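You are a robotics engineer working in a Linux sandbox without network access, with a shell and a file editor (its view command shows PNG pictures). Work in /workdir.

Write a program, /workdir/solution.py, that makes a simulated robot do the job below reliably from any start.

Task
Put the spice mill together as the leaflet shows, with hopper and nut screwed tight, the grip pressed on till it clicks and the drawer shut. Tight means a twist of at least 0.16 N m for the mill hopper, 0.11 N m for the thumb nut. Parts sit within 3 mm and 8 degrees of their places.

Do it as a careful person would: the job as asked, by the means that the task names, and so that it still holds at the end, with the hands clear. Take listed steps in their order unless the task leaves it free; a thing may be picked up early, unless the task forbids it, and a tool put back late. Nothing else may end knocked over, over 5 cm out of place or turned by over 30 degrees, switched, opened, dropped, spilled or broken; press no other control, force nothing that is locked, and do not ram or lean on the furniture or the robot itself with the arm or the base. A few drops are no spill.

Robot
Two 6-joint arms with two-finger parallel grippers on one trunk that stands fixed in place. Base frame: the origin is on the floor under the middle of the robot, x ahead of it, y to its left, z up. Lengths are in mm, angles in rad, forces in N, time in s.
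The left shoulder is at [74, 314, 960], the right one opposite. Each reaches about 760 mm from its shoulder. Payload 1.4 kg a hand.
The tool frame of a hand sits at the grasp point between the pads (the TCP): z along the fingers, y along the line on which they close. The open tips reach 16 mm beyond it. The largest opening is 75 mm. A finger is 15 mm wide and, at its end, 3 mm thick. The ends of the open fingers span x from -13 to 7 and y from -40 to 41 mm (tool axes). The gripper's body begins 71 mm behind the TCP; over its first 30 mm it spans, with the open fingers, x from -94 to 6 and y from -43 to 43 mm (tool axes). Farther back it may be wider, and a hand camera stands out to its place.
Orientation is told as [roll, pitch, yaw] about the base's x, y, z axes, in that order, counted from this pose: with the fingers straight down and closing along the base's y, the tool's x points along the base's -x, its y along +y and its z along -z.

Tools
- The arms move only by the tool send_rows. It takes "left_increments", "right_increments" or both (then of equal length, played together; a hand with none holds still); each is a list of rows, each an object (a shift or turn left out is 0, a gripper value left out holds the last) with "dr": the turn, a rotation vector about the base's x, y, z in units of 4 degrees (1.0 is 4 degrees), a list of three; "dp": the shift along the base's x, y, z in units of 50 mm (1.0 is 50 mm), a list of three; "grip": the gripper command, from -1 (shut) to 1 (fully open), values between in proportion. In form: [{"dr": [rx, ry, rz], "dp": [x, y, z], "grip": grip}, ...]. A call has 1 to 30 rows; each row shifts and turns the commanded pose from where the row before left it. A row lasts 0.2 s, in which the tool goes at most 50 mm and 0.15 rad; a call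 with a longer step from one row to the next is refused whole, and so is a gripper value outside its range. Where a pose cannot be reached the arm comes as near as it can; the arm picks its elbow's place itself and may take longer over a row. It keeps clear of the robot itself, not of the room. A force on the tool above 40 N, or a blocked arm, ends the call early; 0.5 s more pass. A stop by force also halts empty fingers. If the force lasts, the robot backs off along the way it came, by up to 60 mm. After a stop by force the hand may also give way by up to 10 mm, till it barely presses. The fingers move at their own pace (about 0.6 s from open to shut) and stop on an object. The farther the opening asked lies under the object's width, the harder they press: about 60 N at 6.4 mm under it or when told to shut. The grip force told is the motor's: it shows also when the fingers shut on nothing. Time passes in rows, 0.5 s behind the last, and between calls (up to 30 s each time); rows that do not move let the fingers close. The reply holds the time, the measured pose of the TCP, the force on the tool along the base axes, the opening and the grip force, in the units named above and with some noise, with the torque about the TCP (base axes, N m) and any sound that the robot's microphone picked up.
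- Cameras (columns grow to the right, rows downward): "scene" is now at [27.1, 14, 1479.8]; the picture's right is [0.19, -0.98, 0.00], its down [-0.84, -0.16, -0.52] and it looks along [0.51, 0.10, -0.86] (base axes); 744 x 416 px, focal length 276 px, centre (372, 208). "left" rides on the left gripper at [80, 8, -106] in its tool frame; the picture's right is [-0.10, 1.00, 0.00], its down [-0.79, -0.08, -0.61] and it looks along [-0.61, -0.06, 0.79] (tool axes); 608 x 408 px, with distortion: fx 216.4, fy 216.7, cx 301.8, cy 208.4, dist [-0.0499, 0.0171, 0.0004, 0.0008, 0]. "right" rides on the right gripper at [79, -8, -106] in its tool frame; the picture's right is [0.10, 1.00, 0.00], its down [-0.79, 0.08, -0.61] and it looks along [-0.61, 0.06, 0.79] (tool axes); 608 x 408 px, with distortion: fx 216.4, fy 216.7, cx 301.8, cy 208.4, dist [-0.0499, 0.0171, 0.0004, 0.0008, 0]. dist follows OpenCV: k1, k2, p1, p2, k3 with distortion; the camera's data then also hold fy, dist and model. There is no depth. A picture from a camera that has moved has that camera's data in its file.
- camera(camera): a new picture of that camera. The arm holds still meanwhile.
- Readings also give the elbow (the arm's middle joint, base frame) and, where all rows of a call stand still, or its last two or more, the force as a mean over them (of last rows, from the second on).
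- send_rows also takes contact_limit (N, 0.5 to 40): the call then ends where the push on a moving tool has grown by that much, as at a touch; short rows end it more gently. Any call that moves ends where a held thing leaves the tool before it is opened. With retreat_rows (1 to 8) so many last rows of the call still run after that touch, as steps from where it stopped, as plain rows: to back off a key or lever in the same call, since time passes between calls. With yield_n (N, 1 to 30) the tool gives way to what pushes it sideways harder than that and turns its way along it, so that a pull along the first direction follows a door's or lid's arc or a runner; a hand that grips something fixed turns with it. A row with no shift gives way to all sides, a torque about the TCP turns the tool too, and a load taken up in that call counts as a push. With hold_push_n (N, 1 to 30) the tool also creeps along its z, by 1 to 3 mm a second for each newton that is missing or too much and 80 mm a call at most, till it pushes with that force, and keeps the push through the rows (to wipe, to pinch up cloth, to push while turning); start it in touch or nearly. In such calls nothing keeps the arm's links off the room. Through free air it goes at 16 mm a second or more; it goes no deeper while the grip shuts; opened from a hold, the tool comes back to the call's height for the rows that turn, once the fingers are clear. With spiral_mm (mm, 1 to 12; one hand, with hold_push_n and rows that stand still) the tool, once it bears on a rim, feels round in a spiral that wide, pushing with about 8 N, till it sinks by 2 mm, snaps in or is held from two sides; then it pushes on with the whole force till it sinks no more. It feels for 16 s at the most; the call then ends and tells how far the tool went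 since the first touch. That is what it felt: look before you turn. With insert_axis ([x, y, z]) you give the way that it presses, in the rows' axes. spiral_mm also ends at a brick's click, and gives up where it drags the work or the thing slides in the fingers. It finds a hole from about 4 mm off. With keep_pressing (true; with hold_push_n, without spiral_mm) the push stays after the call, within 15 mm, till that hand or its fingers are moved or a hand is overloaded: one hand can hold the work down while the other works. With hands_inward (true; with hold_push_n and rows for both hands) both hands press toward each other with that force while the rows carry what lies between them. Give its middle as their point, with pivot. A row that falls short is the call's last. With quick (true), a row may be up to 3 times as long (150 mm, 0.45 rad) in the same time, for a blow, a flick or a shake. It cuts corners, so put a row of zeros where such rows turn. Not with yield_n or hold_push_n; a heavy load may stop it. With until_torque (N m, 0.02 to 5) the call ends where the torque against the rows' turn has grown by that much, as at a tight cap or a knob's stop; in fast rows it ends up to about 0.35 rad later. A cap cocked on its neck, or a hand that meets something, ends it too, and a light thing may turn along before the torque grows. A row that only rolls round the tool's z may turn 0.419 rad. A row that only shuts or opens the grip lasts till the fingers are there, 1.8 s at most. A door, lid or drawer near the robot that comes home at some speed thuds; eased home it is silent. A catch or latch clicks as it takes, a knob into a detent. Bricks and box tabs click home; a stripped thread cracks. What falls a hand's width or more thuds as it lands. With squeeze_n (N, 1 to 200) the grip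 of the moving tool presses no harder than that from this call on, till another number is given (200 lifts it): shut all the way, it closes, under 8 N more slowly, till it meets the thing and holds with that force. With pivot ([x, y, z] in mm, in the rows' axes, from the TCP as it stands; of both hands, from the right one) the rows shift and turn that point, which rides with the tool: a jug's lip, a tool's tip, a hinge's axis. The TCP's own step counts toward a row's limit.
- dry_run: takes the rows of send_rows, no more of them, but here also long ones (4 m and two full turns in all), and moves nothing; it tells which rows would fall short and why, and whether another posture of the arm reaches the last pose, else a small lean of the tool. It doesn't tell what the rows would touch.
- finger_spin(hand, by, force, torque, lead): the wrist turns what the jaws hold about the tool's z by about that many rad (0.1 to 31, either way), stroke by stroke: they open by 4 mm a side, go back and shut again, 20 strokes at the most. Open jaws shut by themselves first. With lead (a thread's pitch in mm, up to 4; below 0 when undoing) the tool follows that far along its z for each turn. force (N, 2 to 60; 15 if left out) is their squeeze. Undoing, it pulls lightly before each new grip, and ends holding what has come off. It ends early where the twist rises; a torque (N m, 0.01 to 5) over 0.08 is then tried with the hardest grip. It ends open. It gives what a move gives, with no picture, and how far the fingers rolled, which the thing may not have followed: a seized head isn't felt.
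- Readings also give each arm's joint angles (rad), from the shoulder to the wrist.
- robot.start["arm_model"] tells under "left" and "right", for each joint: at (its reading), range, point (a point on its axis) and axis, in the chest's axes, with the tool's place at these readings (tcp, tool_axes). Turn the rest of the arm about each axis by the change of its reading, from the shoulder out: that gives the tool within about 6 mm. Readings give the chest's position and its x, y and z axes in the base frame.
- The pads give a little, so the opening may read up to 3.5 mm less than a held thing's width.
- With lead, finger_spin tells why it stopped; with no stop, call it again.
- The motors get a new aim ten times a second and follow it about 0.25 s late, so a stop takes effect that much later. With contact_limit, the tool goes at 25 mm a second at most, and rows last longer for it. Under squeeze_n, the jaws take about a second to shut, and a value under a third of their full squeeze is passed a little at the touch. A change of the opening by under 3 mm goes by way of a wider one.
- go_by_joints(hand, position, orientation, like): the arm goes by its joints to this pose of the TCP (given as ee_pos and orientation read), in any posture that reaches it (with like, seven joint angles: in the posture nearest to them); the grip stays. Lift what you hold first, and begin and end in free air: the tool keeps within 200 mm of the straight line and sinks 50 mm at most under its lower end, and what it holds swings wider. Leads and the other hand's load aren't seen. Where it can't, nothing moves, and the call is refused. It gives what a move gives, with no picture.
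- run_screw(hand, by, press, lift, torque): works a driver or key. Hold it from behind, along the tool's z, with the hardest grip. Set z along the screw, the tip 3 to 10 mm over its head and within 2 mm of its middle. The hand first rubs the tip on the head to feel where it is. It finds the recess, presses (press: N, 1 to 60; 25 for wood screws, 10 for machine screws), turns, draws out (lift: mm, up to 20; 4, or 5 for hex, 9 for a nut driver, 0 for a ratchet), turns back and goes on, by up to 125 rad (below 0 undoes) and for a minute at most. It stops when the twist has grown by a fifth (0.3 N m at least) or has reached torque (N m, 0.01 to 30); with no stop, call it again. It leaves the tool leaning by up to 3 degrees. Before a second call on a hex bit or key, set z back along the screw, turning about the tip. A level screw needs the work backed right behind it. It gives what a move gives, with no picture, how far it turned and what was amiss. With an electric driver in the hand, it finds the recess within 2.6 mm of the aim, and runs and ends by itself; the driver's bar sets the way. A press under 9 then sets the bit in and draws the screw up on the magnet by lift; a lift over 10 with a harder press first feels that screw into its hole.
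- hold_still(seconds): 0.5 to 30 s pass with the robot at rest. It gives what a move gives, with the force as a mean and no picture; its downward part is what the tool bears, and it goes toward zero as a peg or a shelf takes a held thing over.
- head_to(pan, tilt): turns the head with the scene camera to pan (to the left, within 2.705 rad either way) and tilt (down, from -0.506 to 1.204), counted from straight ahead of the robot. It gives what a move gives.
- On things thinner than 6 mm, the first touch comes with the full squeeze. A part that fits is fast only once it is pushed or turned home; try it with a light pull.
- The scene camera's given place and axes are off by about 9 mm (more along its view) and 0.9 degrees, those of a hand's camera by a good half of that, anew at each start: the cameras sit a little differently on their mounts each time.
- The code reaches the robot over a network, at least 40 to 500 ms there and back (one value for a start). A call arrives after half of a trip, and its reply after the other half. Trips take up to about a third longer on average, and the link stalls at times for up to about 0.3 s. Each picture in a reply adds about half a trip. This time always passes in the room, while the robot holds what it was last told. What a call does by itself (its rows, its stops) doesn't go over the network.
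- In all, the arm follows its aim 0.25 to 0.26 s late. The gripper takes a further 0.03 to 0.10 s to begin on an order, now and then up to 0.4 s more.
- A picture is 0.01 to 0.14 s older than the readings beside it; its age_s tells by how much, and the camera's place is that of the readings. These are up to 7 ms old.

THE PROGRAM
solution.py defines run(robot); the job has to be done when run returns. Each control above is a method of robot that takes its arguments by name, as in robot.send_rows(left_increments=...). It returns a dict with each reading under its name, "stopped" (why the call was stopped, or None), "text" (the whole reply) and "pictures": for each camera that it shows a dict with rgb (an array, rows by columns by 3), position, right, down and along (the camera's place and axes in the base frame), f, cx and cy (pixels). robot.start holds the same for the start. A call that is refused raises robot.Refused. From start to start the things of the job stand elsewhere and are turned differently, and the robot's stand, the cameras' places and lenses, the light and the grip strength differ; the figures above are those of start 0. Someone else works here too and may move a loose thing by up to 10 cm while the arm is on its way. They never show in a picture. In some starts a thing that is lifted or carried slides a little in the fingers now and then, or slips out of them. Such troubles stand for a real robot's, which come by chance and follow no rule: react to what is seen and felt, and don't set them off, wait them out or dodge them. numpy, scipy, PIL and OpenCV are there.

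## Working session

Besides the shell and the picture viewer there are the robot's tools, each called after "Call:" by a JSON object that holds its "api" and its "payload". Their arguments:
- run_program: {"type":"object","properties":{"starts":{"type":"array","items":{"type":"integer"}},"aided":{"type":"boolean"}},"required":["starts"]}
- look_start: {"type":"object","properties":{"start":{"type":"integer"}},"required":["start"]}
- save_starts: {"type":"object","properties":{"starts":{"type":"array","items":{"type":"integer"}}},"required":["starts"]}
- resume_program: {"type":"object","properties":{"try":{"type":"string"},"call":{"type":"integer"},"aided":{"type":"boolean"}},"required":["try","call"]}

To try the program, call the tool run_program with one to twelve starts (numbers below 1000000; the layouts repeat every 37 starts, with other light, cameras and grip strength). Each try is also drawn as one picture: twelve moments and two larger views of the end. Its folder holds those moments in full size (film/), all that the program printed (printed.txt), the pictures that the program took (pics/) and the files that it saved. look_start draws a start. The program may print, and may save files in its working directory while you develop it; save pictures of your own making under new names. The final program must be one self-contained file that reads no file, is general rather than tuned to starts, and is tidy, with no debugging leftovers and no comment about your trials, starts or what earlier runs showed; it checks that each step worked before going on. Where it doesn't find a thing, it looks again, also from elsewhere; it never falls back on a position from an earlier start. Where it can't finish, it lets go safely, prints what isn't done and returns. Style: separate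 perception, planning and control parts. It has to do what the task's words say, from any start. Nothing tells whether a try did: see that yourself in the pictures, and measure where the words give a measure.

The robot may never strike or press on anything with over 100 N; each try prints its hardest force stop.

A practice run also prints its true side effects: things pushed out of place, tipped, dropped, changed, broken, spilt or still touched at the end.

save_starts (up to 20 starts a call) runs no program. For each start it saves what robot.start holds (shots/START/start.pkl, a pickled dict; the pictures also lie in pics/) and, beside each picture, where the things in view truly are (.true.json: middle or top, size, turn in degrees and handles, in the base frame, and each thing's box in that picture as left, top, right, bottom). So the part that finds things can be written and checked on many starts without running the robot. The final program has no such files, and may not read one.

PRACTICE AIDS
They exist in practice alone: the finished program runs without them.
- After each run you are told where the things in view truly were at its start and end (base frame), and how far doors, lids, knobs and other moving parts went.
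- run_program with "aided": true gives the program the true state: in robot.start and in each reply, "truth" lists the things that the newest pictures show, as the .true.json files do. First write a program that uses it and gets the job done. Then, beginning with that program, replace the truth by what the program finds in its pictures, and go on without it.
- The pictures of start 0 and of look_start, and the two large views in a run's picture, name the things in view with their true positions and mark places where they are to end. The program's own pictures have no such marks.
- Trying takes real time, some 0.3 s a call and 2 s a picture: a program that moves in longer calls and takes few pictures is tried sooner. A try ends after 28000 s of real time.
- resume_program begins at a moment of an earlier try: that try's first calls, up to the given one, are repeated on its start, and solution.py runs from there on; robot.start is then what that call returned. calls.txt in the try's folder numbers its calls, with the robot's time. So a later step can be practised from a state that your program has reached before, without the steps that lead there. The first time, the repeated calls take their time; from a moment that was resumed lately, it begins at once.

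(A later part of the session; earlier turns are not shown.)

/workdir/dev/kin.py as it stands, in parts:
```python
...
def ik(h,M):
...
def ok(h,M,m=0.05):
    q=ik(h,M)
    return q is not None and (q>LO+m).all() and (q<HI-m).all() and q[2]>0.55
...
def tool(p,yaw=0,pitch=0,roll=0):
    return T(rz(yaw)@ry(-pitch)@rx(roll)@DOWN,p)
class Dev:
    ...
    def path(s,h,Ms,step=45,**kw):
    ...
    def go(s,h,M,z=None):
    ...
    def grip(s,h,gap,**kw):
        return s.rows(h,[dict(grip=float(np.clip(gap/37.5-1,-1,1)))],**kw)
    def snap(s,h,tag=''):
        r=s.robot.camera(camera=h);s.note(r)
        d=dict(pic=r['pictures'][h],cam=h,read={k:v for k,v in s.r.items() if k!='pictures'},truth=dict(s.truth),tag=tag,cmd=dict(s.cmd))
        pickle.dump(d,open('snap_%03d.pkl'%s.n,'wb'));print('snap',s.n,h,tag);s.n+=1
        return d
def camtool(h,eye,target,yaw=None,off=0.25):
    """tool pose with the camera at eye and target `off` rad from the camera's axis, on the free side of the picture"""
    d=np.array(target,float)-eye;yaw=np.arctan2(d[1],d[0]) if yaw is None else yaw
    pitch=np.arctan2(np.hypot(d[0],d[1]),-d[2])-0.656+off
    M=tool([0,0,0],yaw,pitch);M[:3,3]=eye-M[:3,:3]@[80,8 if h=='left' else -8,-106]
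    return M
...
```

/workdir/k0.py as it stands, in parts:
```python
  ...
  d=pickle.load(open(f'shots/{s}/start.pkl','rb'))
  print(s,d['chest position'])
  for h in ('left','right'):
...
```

Call:
{"api": "run_program", "payload": {"starts": [31,32], "aided": true}}

```text
start 31: the program ran to its end; ended at 242 s after 107 calls; force stops 0; side effects: none; picture: runs/007_start31/film.png
truly, at the start (base frame, mm): spice mill case middle [505.0, 137.0, 796.0], turned -90.0 degrees; spice drawer middle [558.0, -65.0, 774.0], turned -165.0 degrees; ring burr middle [552.0, 487.0, 752.0], turned 16.0 degrees; burr spindle middle [550.0, 297.0, 814.0], turned -90.0 degrees; hopper cover middle [394.0, 292.0, 762.0], turned -18.0 degrees; thrust collar middle [383.0, 471.0, 754.0], turned -178.0 degrees; mill crank middle [350.0, -195.0, 763.0], turned 144.0 degrees; mill hopper middle [472.0, 414.0, 777.0], turned -134.0 degrees; thumb nut middle [422.0, -211.0, 751.0], turned -33.0 degrees; crank grip middle [522.0, -165.0, 771.0], turned -24.0 degrees; pastry board middle [460.0, 137.0, 753.0], turned -90.0 degrees
truly, at the end (base frame, mm): spice mill case middle [505.0, 137.0, 796.0], turned -90.0 degrees; spice drawer middle [558.0, -65.0, 774.0], turned -165.0 degrees; ring burr middle [552.0, 487.0, 752.0], turned 16.0 degrees; burr spindle middle [550.0, 297.0, 814.0], turned -90.0 degrees; hopper cover middle [394.0, 292.0, 762.0], turned -18.0 degrees; thrust collar middle [383.0, 471.0, 754.0], turned -178.0 degrees; mill crank middle [350.0, -195.0, 763.0], turned 144.0 degrees; mill hopper middle [472.0, 414.0, 777.0], turned -134.0 degrees; thumb nut middle [422.0, -211.0, 751.0], turned -33.0 degrees; crank grip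 middle [522.0, -165.0, 771.0], turned -24.0 degrees
snap 0 scene 
snap 1 left gap
snap 2 left gap
snap 3 left gap
snap 4 left gap
snap 5 left gap
snap 6 left leaflet
snap 7 left leaflet
snap 8 left leaflet
snap 9 left leaflet
snap 10 left case
snap 11 left case
snap 12 left case
snap 13 left case
snap 14 left case
snap 15 left case
snap 16 left case
snap 17 left ring burr
snap 18 left ring burr
snap 19 left burr spindle
snap 20 left burr spindle
snap 21 left burr spindle
snap 22 left hopper cover
snap 23 left hopper cover
snap 24 left hopper cover
snap 25 left thrust collar
snap 26 left thrust collar
snap 27 left thrust collar
snap 28 left mill hopper
snap 29 left mill hopper
snap 30 left mill hopper
snap 31 right gap
snap 32 right gap
snap 33 right gap
snap 34 right gap
snap 35 right gap
snap 36 right leaflet
snap 37 right case
snap 38 right case
snap 39 right case
snap 40 right spice drawer
snap 41 right spice drawer
snap 42 right mill crank
snap 43 right mill crank
snap 44 right mill crank
snap 45 right thumb nut
snap 46 right thumb nut
snap 47 right thumb nut
snap 48 right crank grip
snap 49 right crank grip
snap 50 right crank grip

start 32: the program ran to its end; ended at 207 s after 110 calls; force stops 0; side effects: none; picture: runs/007_start32/film.png
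truly, at the start (base frame, mm): spice mill case middle [540.0, 31.0, 796.0], turned -90.0 degrees; spice drawer middle [396.0, -145.0, 774.0], turned 35.0 degrees; ring burr middle [628.0, 335.0, 764.0], turned 79.0 degrees; burr spindle middle [585.0, 191.0, 814.0], turned -90.0 degrees; hopper cover middle [517.0, 227.0, 762.0], turned -96.0 degrees; thrust collar middle [354.0, 40.0, 757.0], turned -137.0 degrees; mill crank middle [471.0, -224.0, 766.0], turned 61.0 degrees; mill hopper middle [411.0, 342.0, 777.0], turned -12.0 degrees; thumb nut middle [407.0, 102.0, 762.0], turned -50.0 degrees; crank grip middle [564.0, -272.0, 771.0], turned -119.0 degrees; pastry board middle [495.0, 31.0, 753.0], turned -90.0 degrees
truly, at the end (base frame, mm): spice mill case middle [540.0, 31.0, 796.0], turned -90.0 degrees; spice drawer middle [396.0, -145.0, 774.0], turned 35.0 degrees; ring burr middle [628.0, 335.0, 764.0], turned 79.0 degrees; burr spindle middle [585.0, 191.0, 814.0], turned -90.0 degrees; hopper cover middle [517.0, 227.0, 762.0], turned -96.0 degrees; thrust collar middle [354.0, 40.0, 757.0], turned -137.0 degrees; mill crank middle [471.0, -224.0, 766.0], turned 61.0 degrees; mill hopper middle [411.0, 342.0, 777.0], turned -12.0 degrees; thumb nut middle [407.0, 102.0, 762.0], turned -50.0 degrees; crank grip middle [564.0, -272.0, 771.0], turned -119.0 degrees
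snap 0 scene 
snap 1 left gap
snap 2 left gap
snap 3 left gap
snap 4 left gap
snap 5 left gap
snap 6 left leaflet
snap 7 left leaflet
snap 8 left leaflet
snap 9 left case
snap 10 left case
snap 11 left case
snap 12 left case
snap 13 left case
snap 14 left case
snap 15 left ring burr
snap 16 left ring burr
snap 17 left burr spindle
snap 18 left burr spindle
snap 19 left hopper cover
snap 20 left hopper cover
snap 21 left hopper cover
snap 22 left thrust collar
snap 23 left thrust collar
snap 24 left thrust collar
snap 25 left mill hopper
snap 26 left mill hopper
snap 27 left mill hopper
snap 28 left thumb nut
snap 29 left thumb nut
snap 30 left thumb nut
snap 31 right gap
snap 32 right gap
snap 33 right gap
snap 34 right gap
snap 35 right gap
snap 36 right leaflet
snap 37 right leaflet
snap 38 right case
snap 39 right case
snap 40 right case
snap 41 right case
snap 42 right case
snap 43 right spice drawer
snap 44 right spice drawer
snap 45 right spice drawer
snap 46 right mill crank
snap 47 right mill crank
snap 48 right mill crank
snap 49 right crank grip
snap 50 right crank grip
snap 51 right crank grip
```

```bash
ls /workdir/runs
```

```text
002_start1
004_start0
005_start0
006_start9
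007_start31
007_start32
```

```bash
cd /workdir; cat > dev/sv.py <<'E'
import sys,pickle,cv2,numpy as np
# sv.py out cols scale crop(run:idx[,idx]) ; crop = full | N (half size, centred on the tagged thing) | x,y,w,h
def load(run,i): return pickle.load(open(f'/workdir/runs/{run}/snap_{i:03d}.pkl','rb'))
def proj(p,X):
    C=np.array([p['right'],p['down'],p['along']]);x=C@(np.array(X)-p['position']);u=x[:2]/x[2]
    if 'dist' in p: r=u@u;u=u*(1+p['dist'][0]*r+p['dist'][1]*r*r)
    return u*p['f']+[p['cx'],p['cy']]
def tile(ims,cols,out):
    H=max(i.shape[0] for i in ims);W=max(i.shape[1] for i in ims)
    rows=(len(ims)+cols-1)//cols
    M=np.zeros((rows*H,cols*W,3),np.uint8)
    for k,i in enumerate(ims): M[k//cols*H:k//cols*H+i.shape[0],k%cols*W:k%cols*W+i.shape[1]]=i
    cv2.imwrite(out,M)
if __name__=='__main__':
    out,cols,sc,crop=sys.argv[1],int(sys.argv[2]),float(sys.argv[3]),sys.argv[4]
    ims=[]
    for a in sys.argv[5:]:
        run,idx=a.split(':')
        L=[]
        for t in idx.split(','):
            L+=list(range(int(t.split('-')[0]),int(t.split('-')[-1])+1))
        for i in L:
            d=load(run,i);im=d['pic']['rgb'][:,:,::-1]
            if ',' in crop:
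                x,y,w,h=map(int,crop.split(','));im=im[y:y+h,x:x+w]
            elif crop!='full':
                n=int(crop);tag=d['tag'] if d['tag']!='case' else 'spice mill case'
                u=proj(d['pic'],d['truth'][tag]['centre']).astype(int)
                u=np.clip(u,n,np.array(im.shape[1::-1])-n);im=im[u[1]-n:u[1]+n,u[0]-n:u[0]+n]
            if d['cam']!='scene': im=im[::-1,::-1]
            im=(255*(im/255.)**0.8).astype(np.uint8)
            im=cv2.resize(im,None,fx=sc,fy=sc,interpolation=cv2.INTER_CUBIC if sc>1 else cv2.INTER_AREA)
            cv2.putText(im,f'{i} {d["tag"]}',(4,14),0,0.5,(0,255,255),1);ims.append(im)
    tile(ims,cols,out)
E
python3 dev/sv.py v/a.png 2 1.6 64,0,480,260 007_start31:6-9,36 007_start32:36,37,8
python3 dev/sv.py v/b.png 4 3 60 007_start31:17-30 007_start32:15,16
```

```text
(no output)
```

View /workdir/v/a.png

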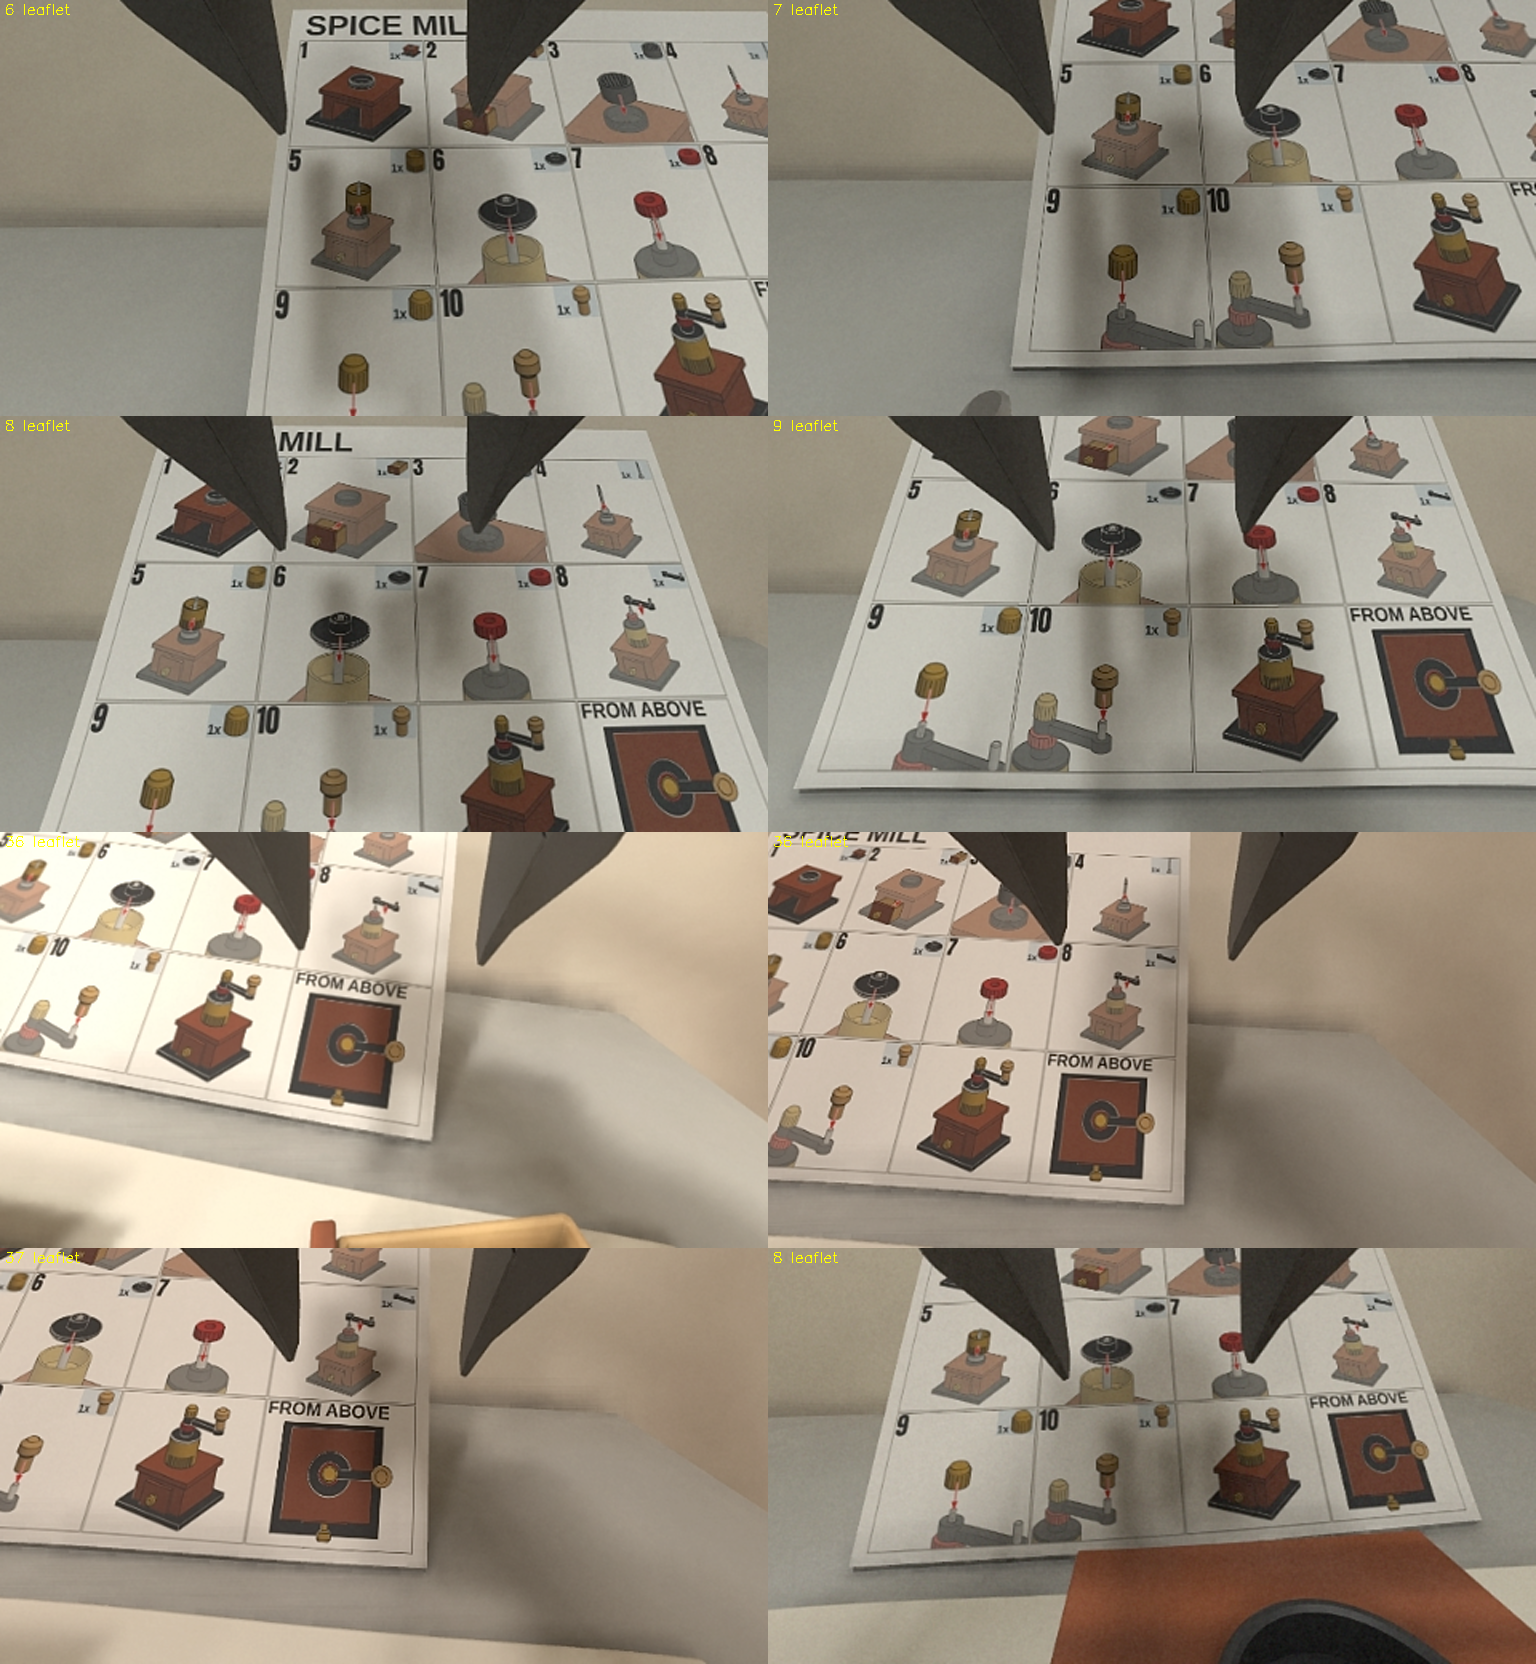

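View /workdir/v/b.png

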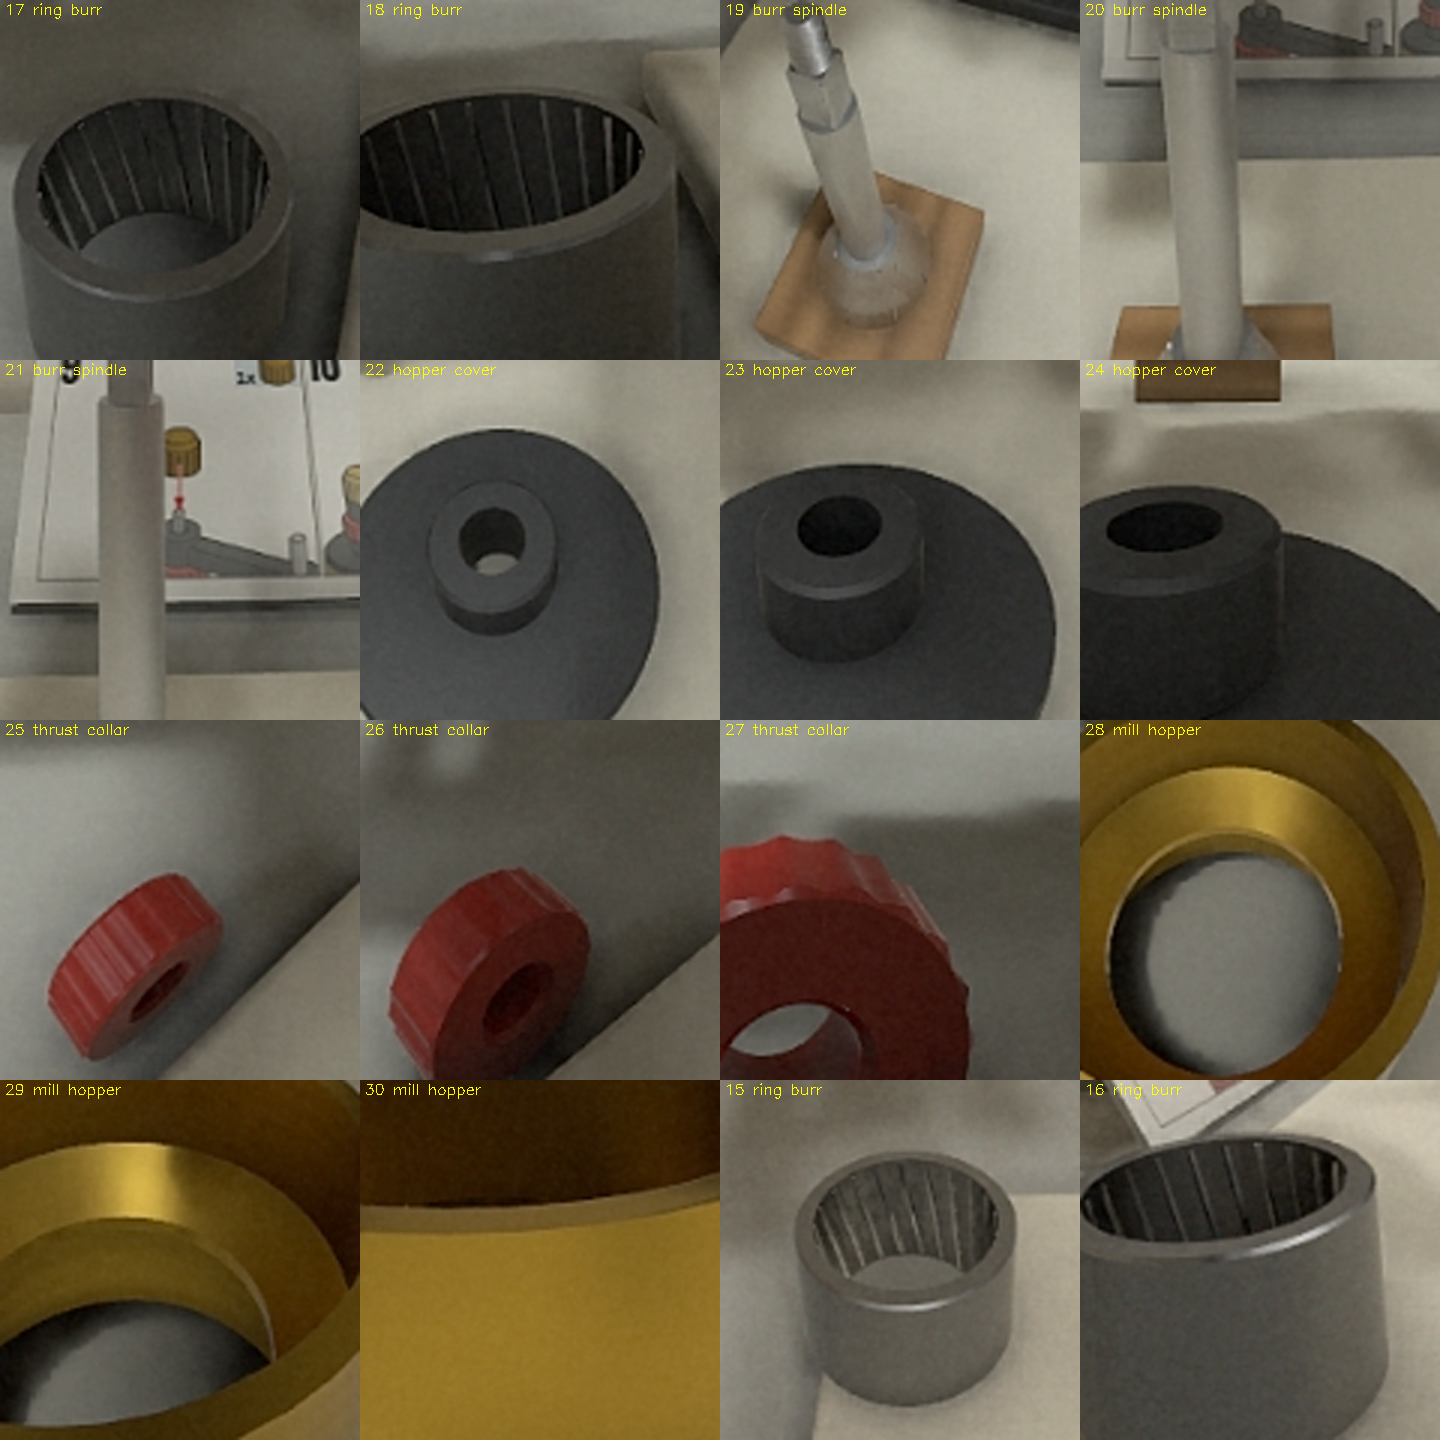

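```bash
cd /workdir; python3 dev/sv.py v/a.png 4 1.8 100 007_start31:19-21,23,29,40-50 
python3 dev/sv.py v/b.png 4 1.8 100 007_start32:17,18,21,23,26-30,43-45,47,48,50,51;  python3 dev/sv.py v/c.png 3 1.3 110,0,380,260 007_start31:10-16,37-39 007_start32:41,42
```

```text
(no output)
```

View /workdir/v/a.png

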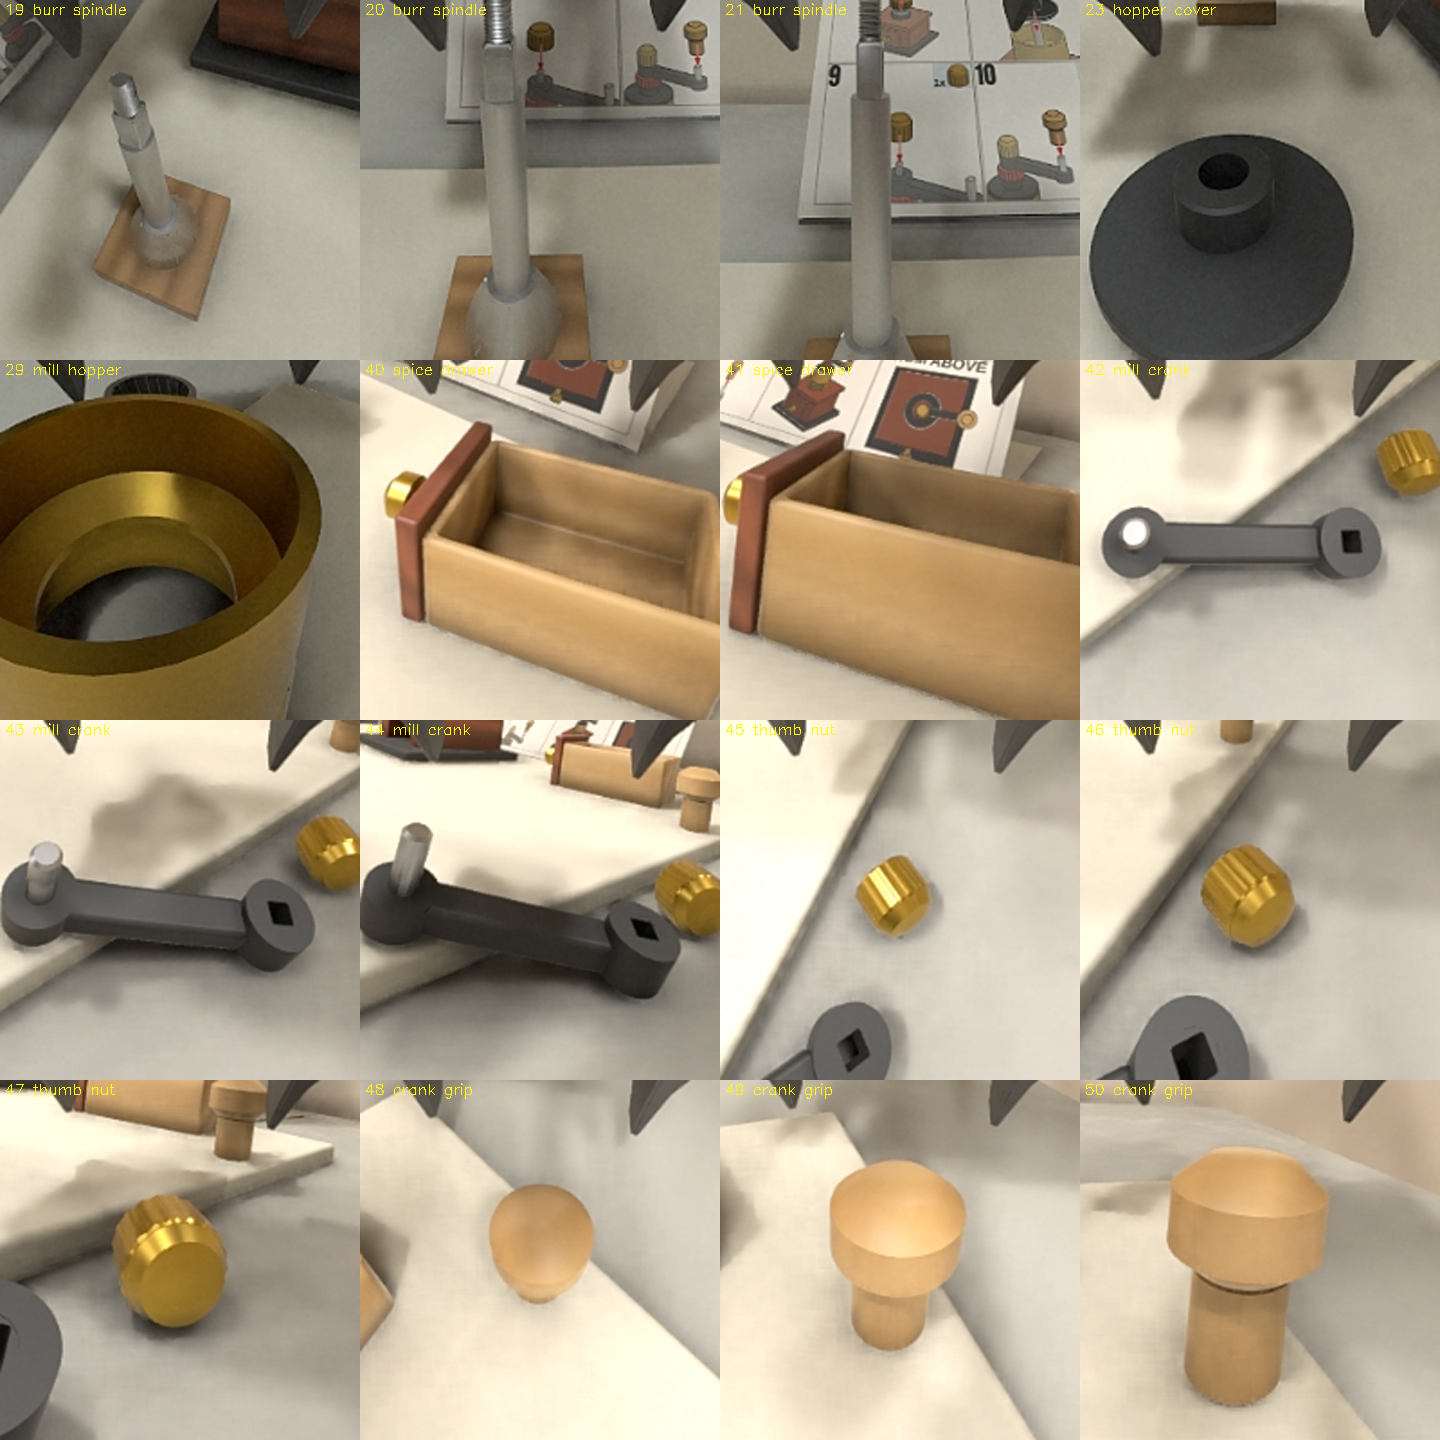

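View /workdir/v/b.png

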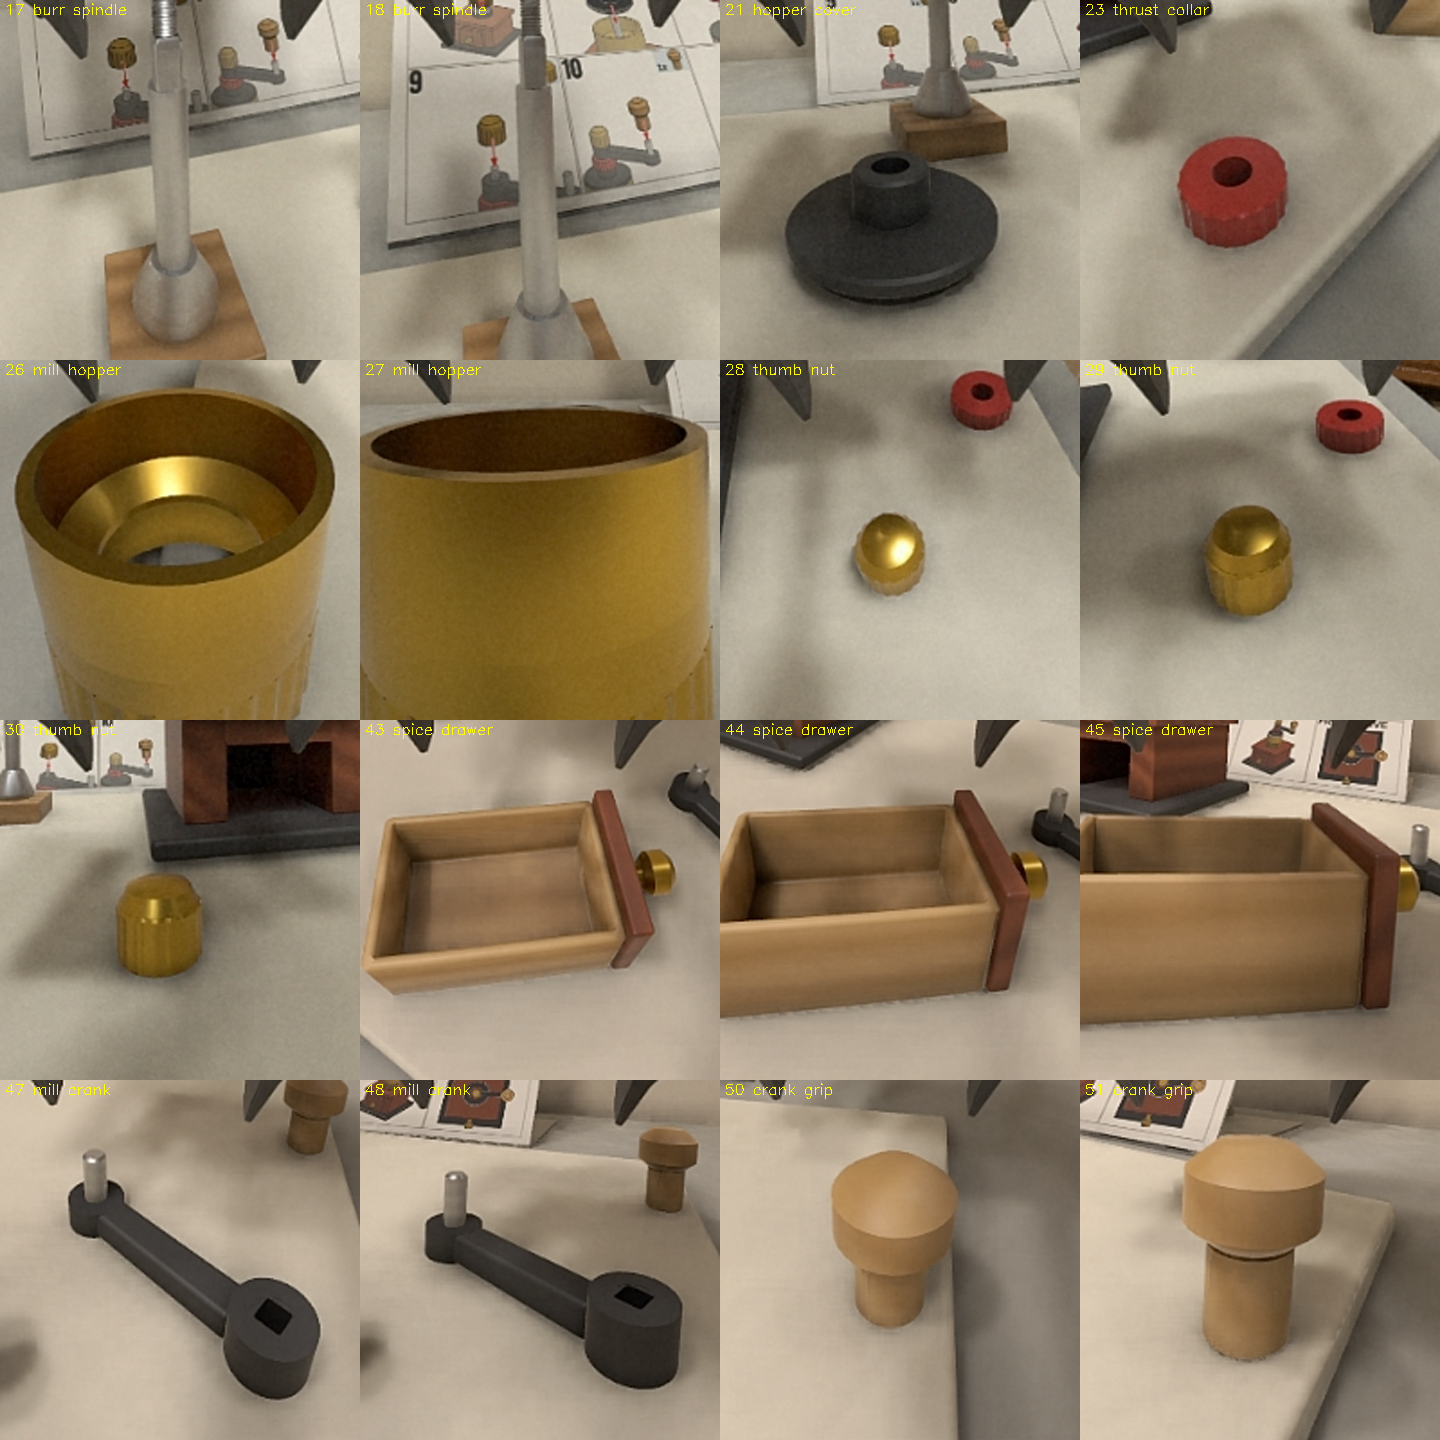

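View /workdir/v/c.png

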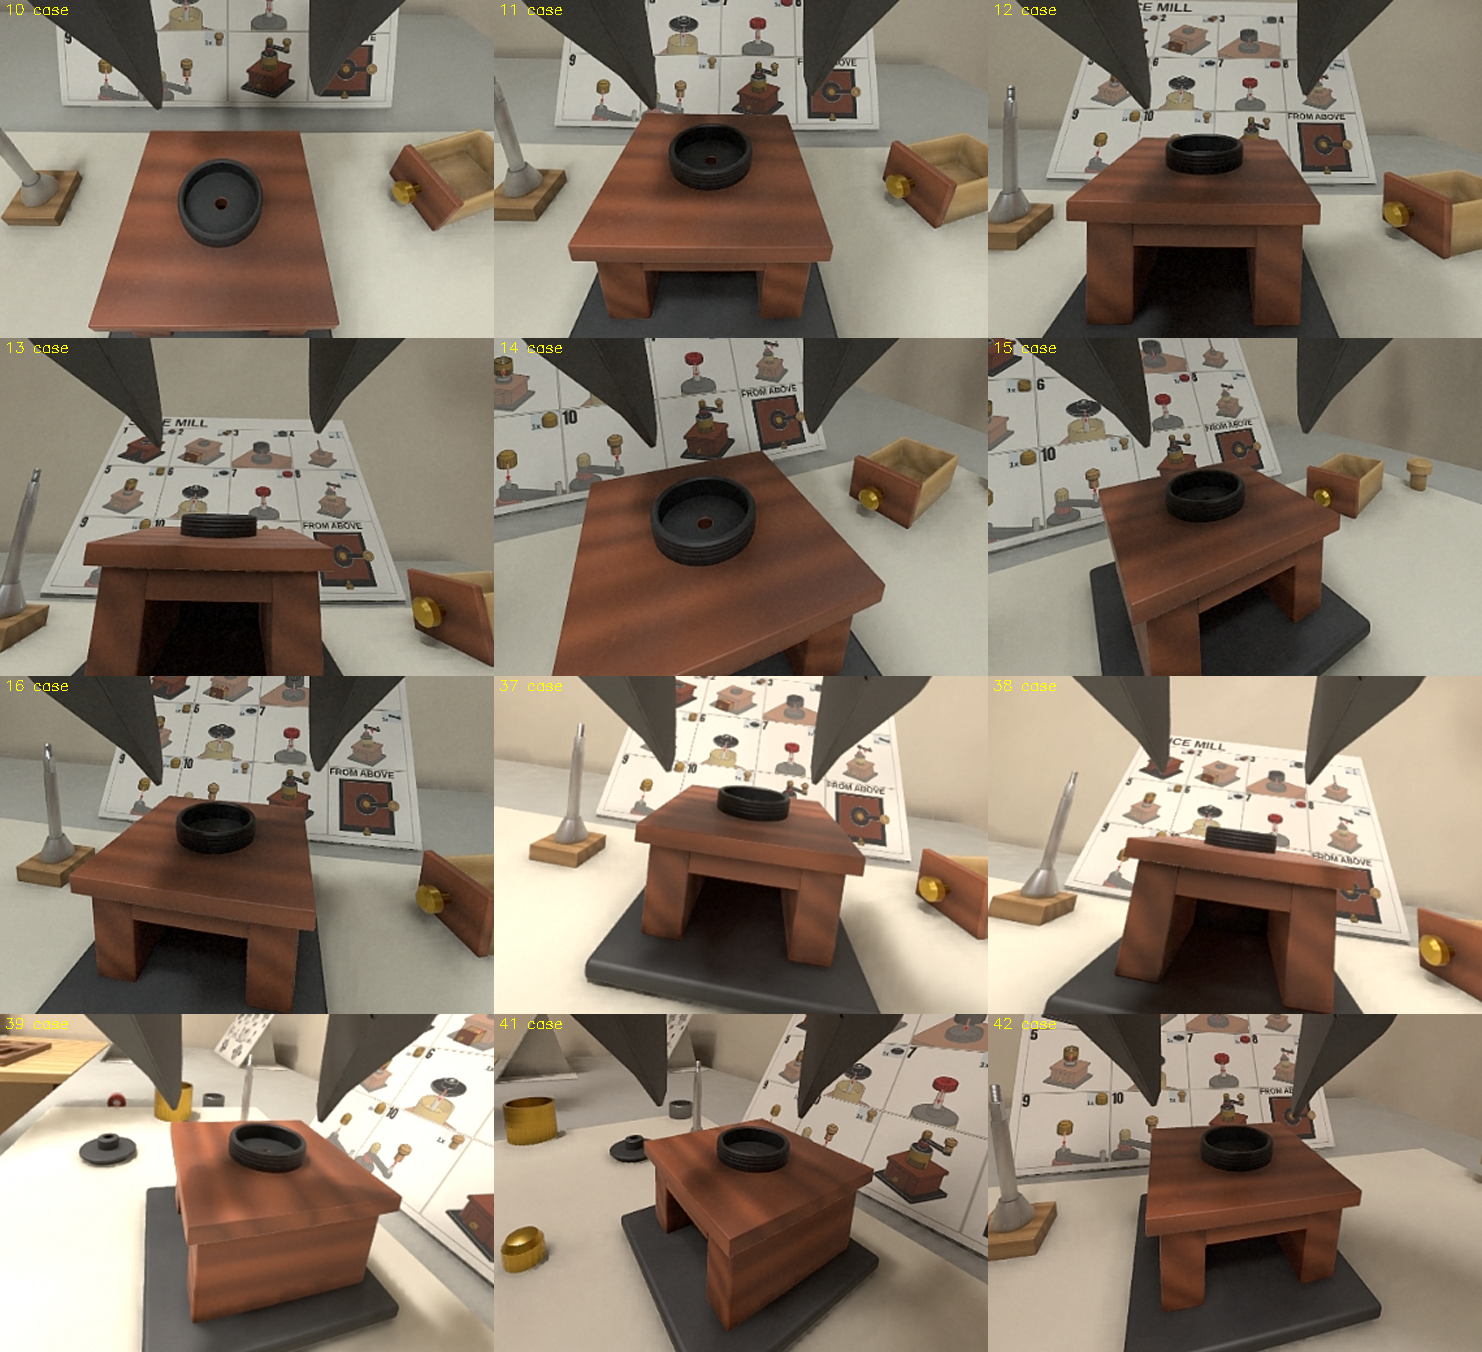

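```bash
cd /workdir; cat > solution.py <<'E'
import sys; sys.path.insert(0,'/workdir/dev')
from kin import *
def run(robot):
    D=Dev(robot)
    park={'left':tool([250,450,1000]),'right':tool([250,-450,1000])}
    for h in park: D.go(h,park[h])
    for a,b,s in (('left','right',1),('right','left',-1)):
        # b shows its fingers to a's camera
        c=np.array([330,0,940.])
        for yawb,gaps in ((s*1.57,(75,30)),(s*0.8,(75,)),(0,(75,30,0)),(-s*0.6,(75,))):
            M=tool(c,yawb,0)
            if not ok(b,M): print('no',yawb);continue
            D.go(b,M)
            for dist in (230,):
                eye=c+[0,s*dist,40]
                V=camtool(a,eye,c+[0,0,30],off=0.3)
                print(ik(a,V))
                V=camtool(a,c+[-90,s*210,60],c+[0,0,25],off=0.3)
                print(ik(a,V))
                if ok(a,V): D.go(a,V)
                for g in gaps:
                    D.grip(b,g);D.snap(a,'hand')
            D.grip(b,75)
        D.robot.head_to(pan=0,tilt=1.0);D.snap('scene','hand')
        for h in park: D.go(h,park[h])
E
python3 dev/sv.py v/a.png 3 1.5 130,130,350,200 007_start31:1,3,5,31,33,35
```

```text
(no output)
```

Call:
{"api": "run_program", "payload": {"starts": [31]}}

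```text
start 31: the program ran to its end; ended at 107 s after 62 calls; force stops 0; side effects: none; picture: runs/008_start31/film.png
truly, at the start (base frame, mm): spice mill case middle [505.0, 137.0, 796.0], turned -90.0 degrees; spice drawer middle [558.0, -65.0, 774.0], turned -165.0 degrees; ring burr middle [552.0, 487.0, 752.0], turned 16.0 degrees; burr spindle middle [550.0, 297.0, 814.0], turned -90.0 degrees; hopper cover middle [394.0, 292.0, 762.0], turned -18.0 degrees; thrust collar middle [383.0, 471.0, 754.0], turned -178.0 degrees; mill crank middle [350.0, -195.0, 763.0], turned 144.0 degrees; mill hopper middle [472.0, 414.0, 777.0], turned -134.0 degrees; thumb nut middle [422.0, -211.0, 751.0], turned -33.0 degrees; crank grip middle [522.0, -165.0, 771.0], turned -24.0 degrees; pastry board middle [460.0, 137.0, 753.0], turned -90.0 degrees
truly, at the end (base frame, mm): spice mill case middle [505.0, 137.0, 796.0], turned -90.0 degrees; spice drawer middle [558.0, -65.0, 774.0], turned -165.0 degrees; ring burr middle [552.0, 487.0, 752.0], turned 16.0 degrees; burr spindle middle [550.0, 297.0, 814.0], turned -90.0 degrees; hopper cover middle [394.0, 292.0, 762.0], turned -18.0 degrees; thrust collar middle [383.0, 471.0, 754.0], turned -178.0 degrees; mill crank middle [350.0, -195.0, 763.0], turned 144.0 degrees; mill hopper middle [472.0, 414.0, 777.0], turned -134.0 degrees; thumb nut middle [422.0, -211.0, 751.0], turned -33.0 degrees; crank grip middle [522.0, -165.0, 771.0], turned -24.0 degrees
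[-0.23489501 -0.13494793  2.10162771  0.67105082 -1.11062261 -1.01917507]
[-0.51833966 -0.51710349  2.36561322  0.33171481 -0.55514313 -0.35255551]
snap 0 left hand
snap 1 left hand
[-0.23489501 -0.13494793  2.10162771  0.67105082 -1.11062261 -1.01917507]
[-0.51833966 -0.51710349  2.36561322  0.33171481 -0.55514313 -0.35255551]
snap 2 left hand
[-0.23489501 -0.13494793  2.10162771  0.67105082 -1.11062261 -1.01917507]
[-0.51833966 -0.51710349  2.36561322  0.33171481 -0.55514313 -0.35255551]
snap 3 left hand
snap 4 left hand
snap 5 left hand
[-0.23489501 -0.13494793  2.10162771  0.67105082 -1.11062261 -1.01917507]
[-0.51833966 -0.51710349  2.36561322  0.33171481 -0.55514313 -0.35255551]
snap 6 left hand
snap 7 scene hand
[ 0.23489501 -0.13494793  2.10162771  0.67105082  1.11062261  1.01917507]
[ 0.51833966 -0.51710349  2.36561322  0.33171481  0.55514313  0.35255551]
snap 8 right hand
snap 9 right hand
[ 0.23489501 -0.13494793  2.10162771  0.67105082  1.11062261  1.01917507]
[ 0.51833966 -0.51710349  2.36561322  0.33171481  0.55514313  0.35255551]
snap 10 right hand
[ 0.23489501 -0.13494793  2.10162771  0.67105082  1.11062261  1.01917507]
[ 0.51833966 -0.51710349  2.36561322  0.33171481  0.55514313  0.35255551]
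snap 11 right hand
snap 12 right hand
snap 13 right hand
[ 0.23489501 -0.13494793  2.10162771  0.67105082  1.11062261  1.01917507]
[ 0.51833966 -0.51710349  2.36561322  0.33171481  0.55514313  0.35255551]
snap 14 right hand
snap 15 scene hand
```

View /workdir/v/a.png

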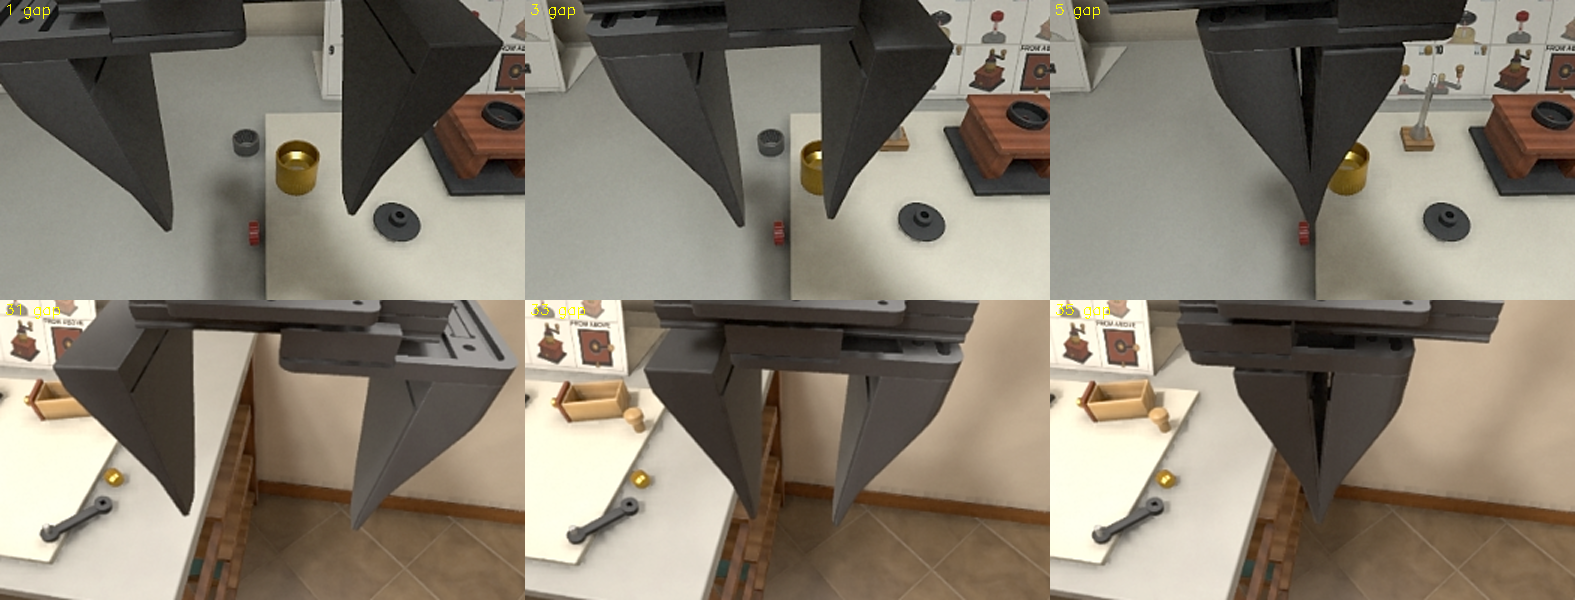

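```bash
cd /workdir; python3 dev/sv.py v/a.png 3 1.7 150,20,300,260 008_start31:0-6,8,11
```

```text
(no output)
```

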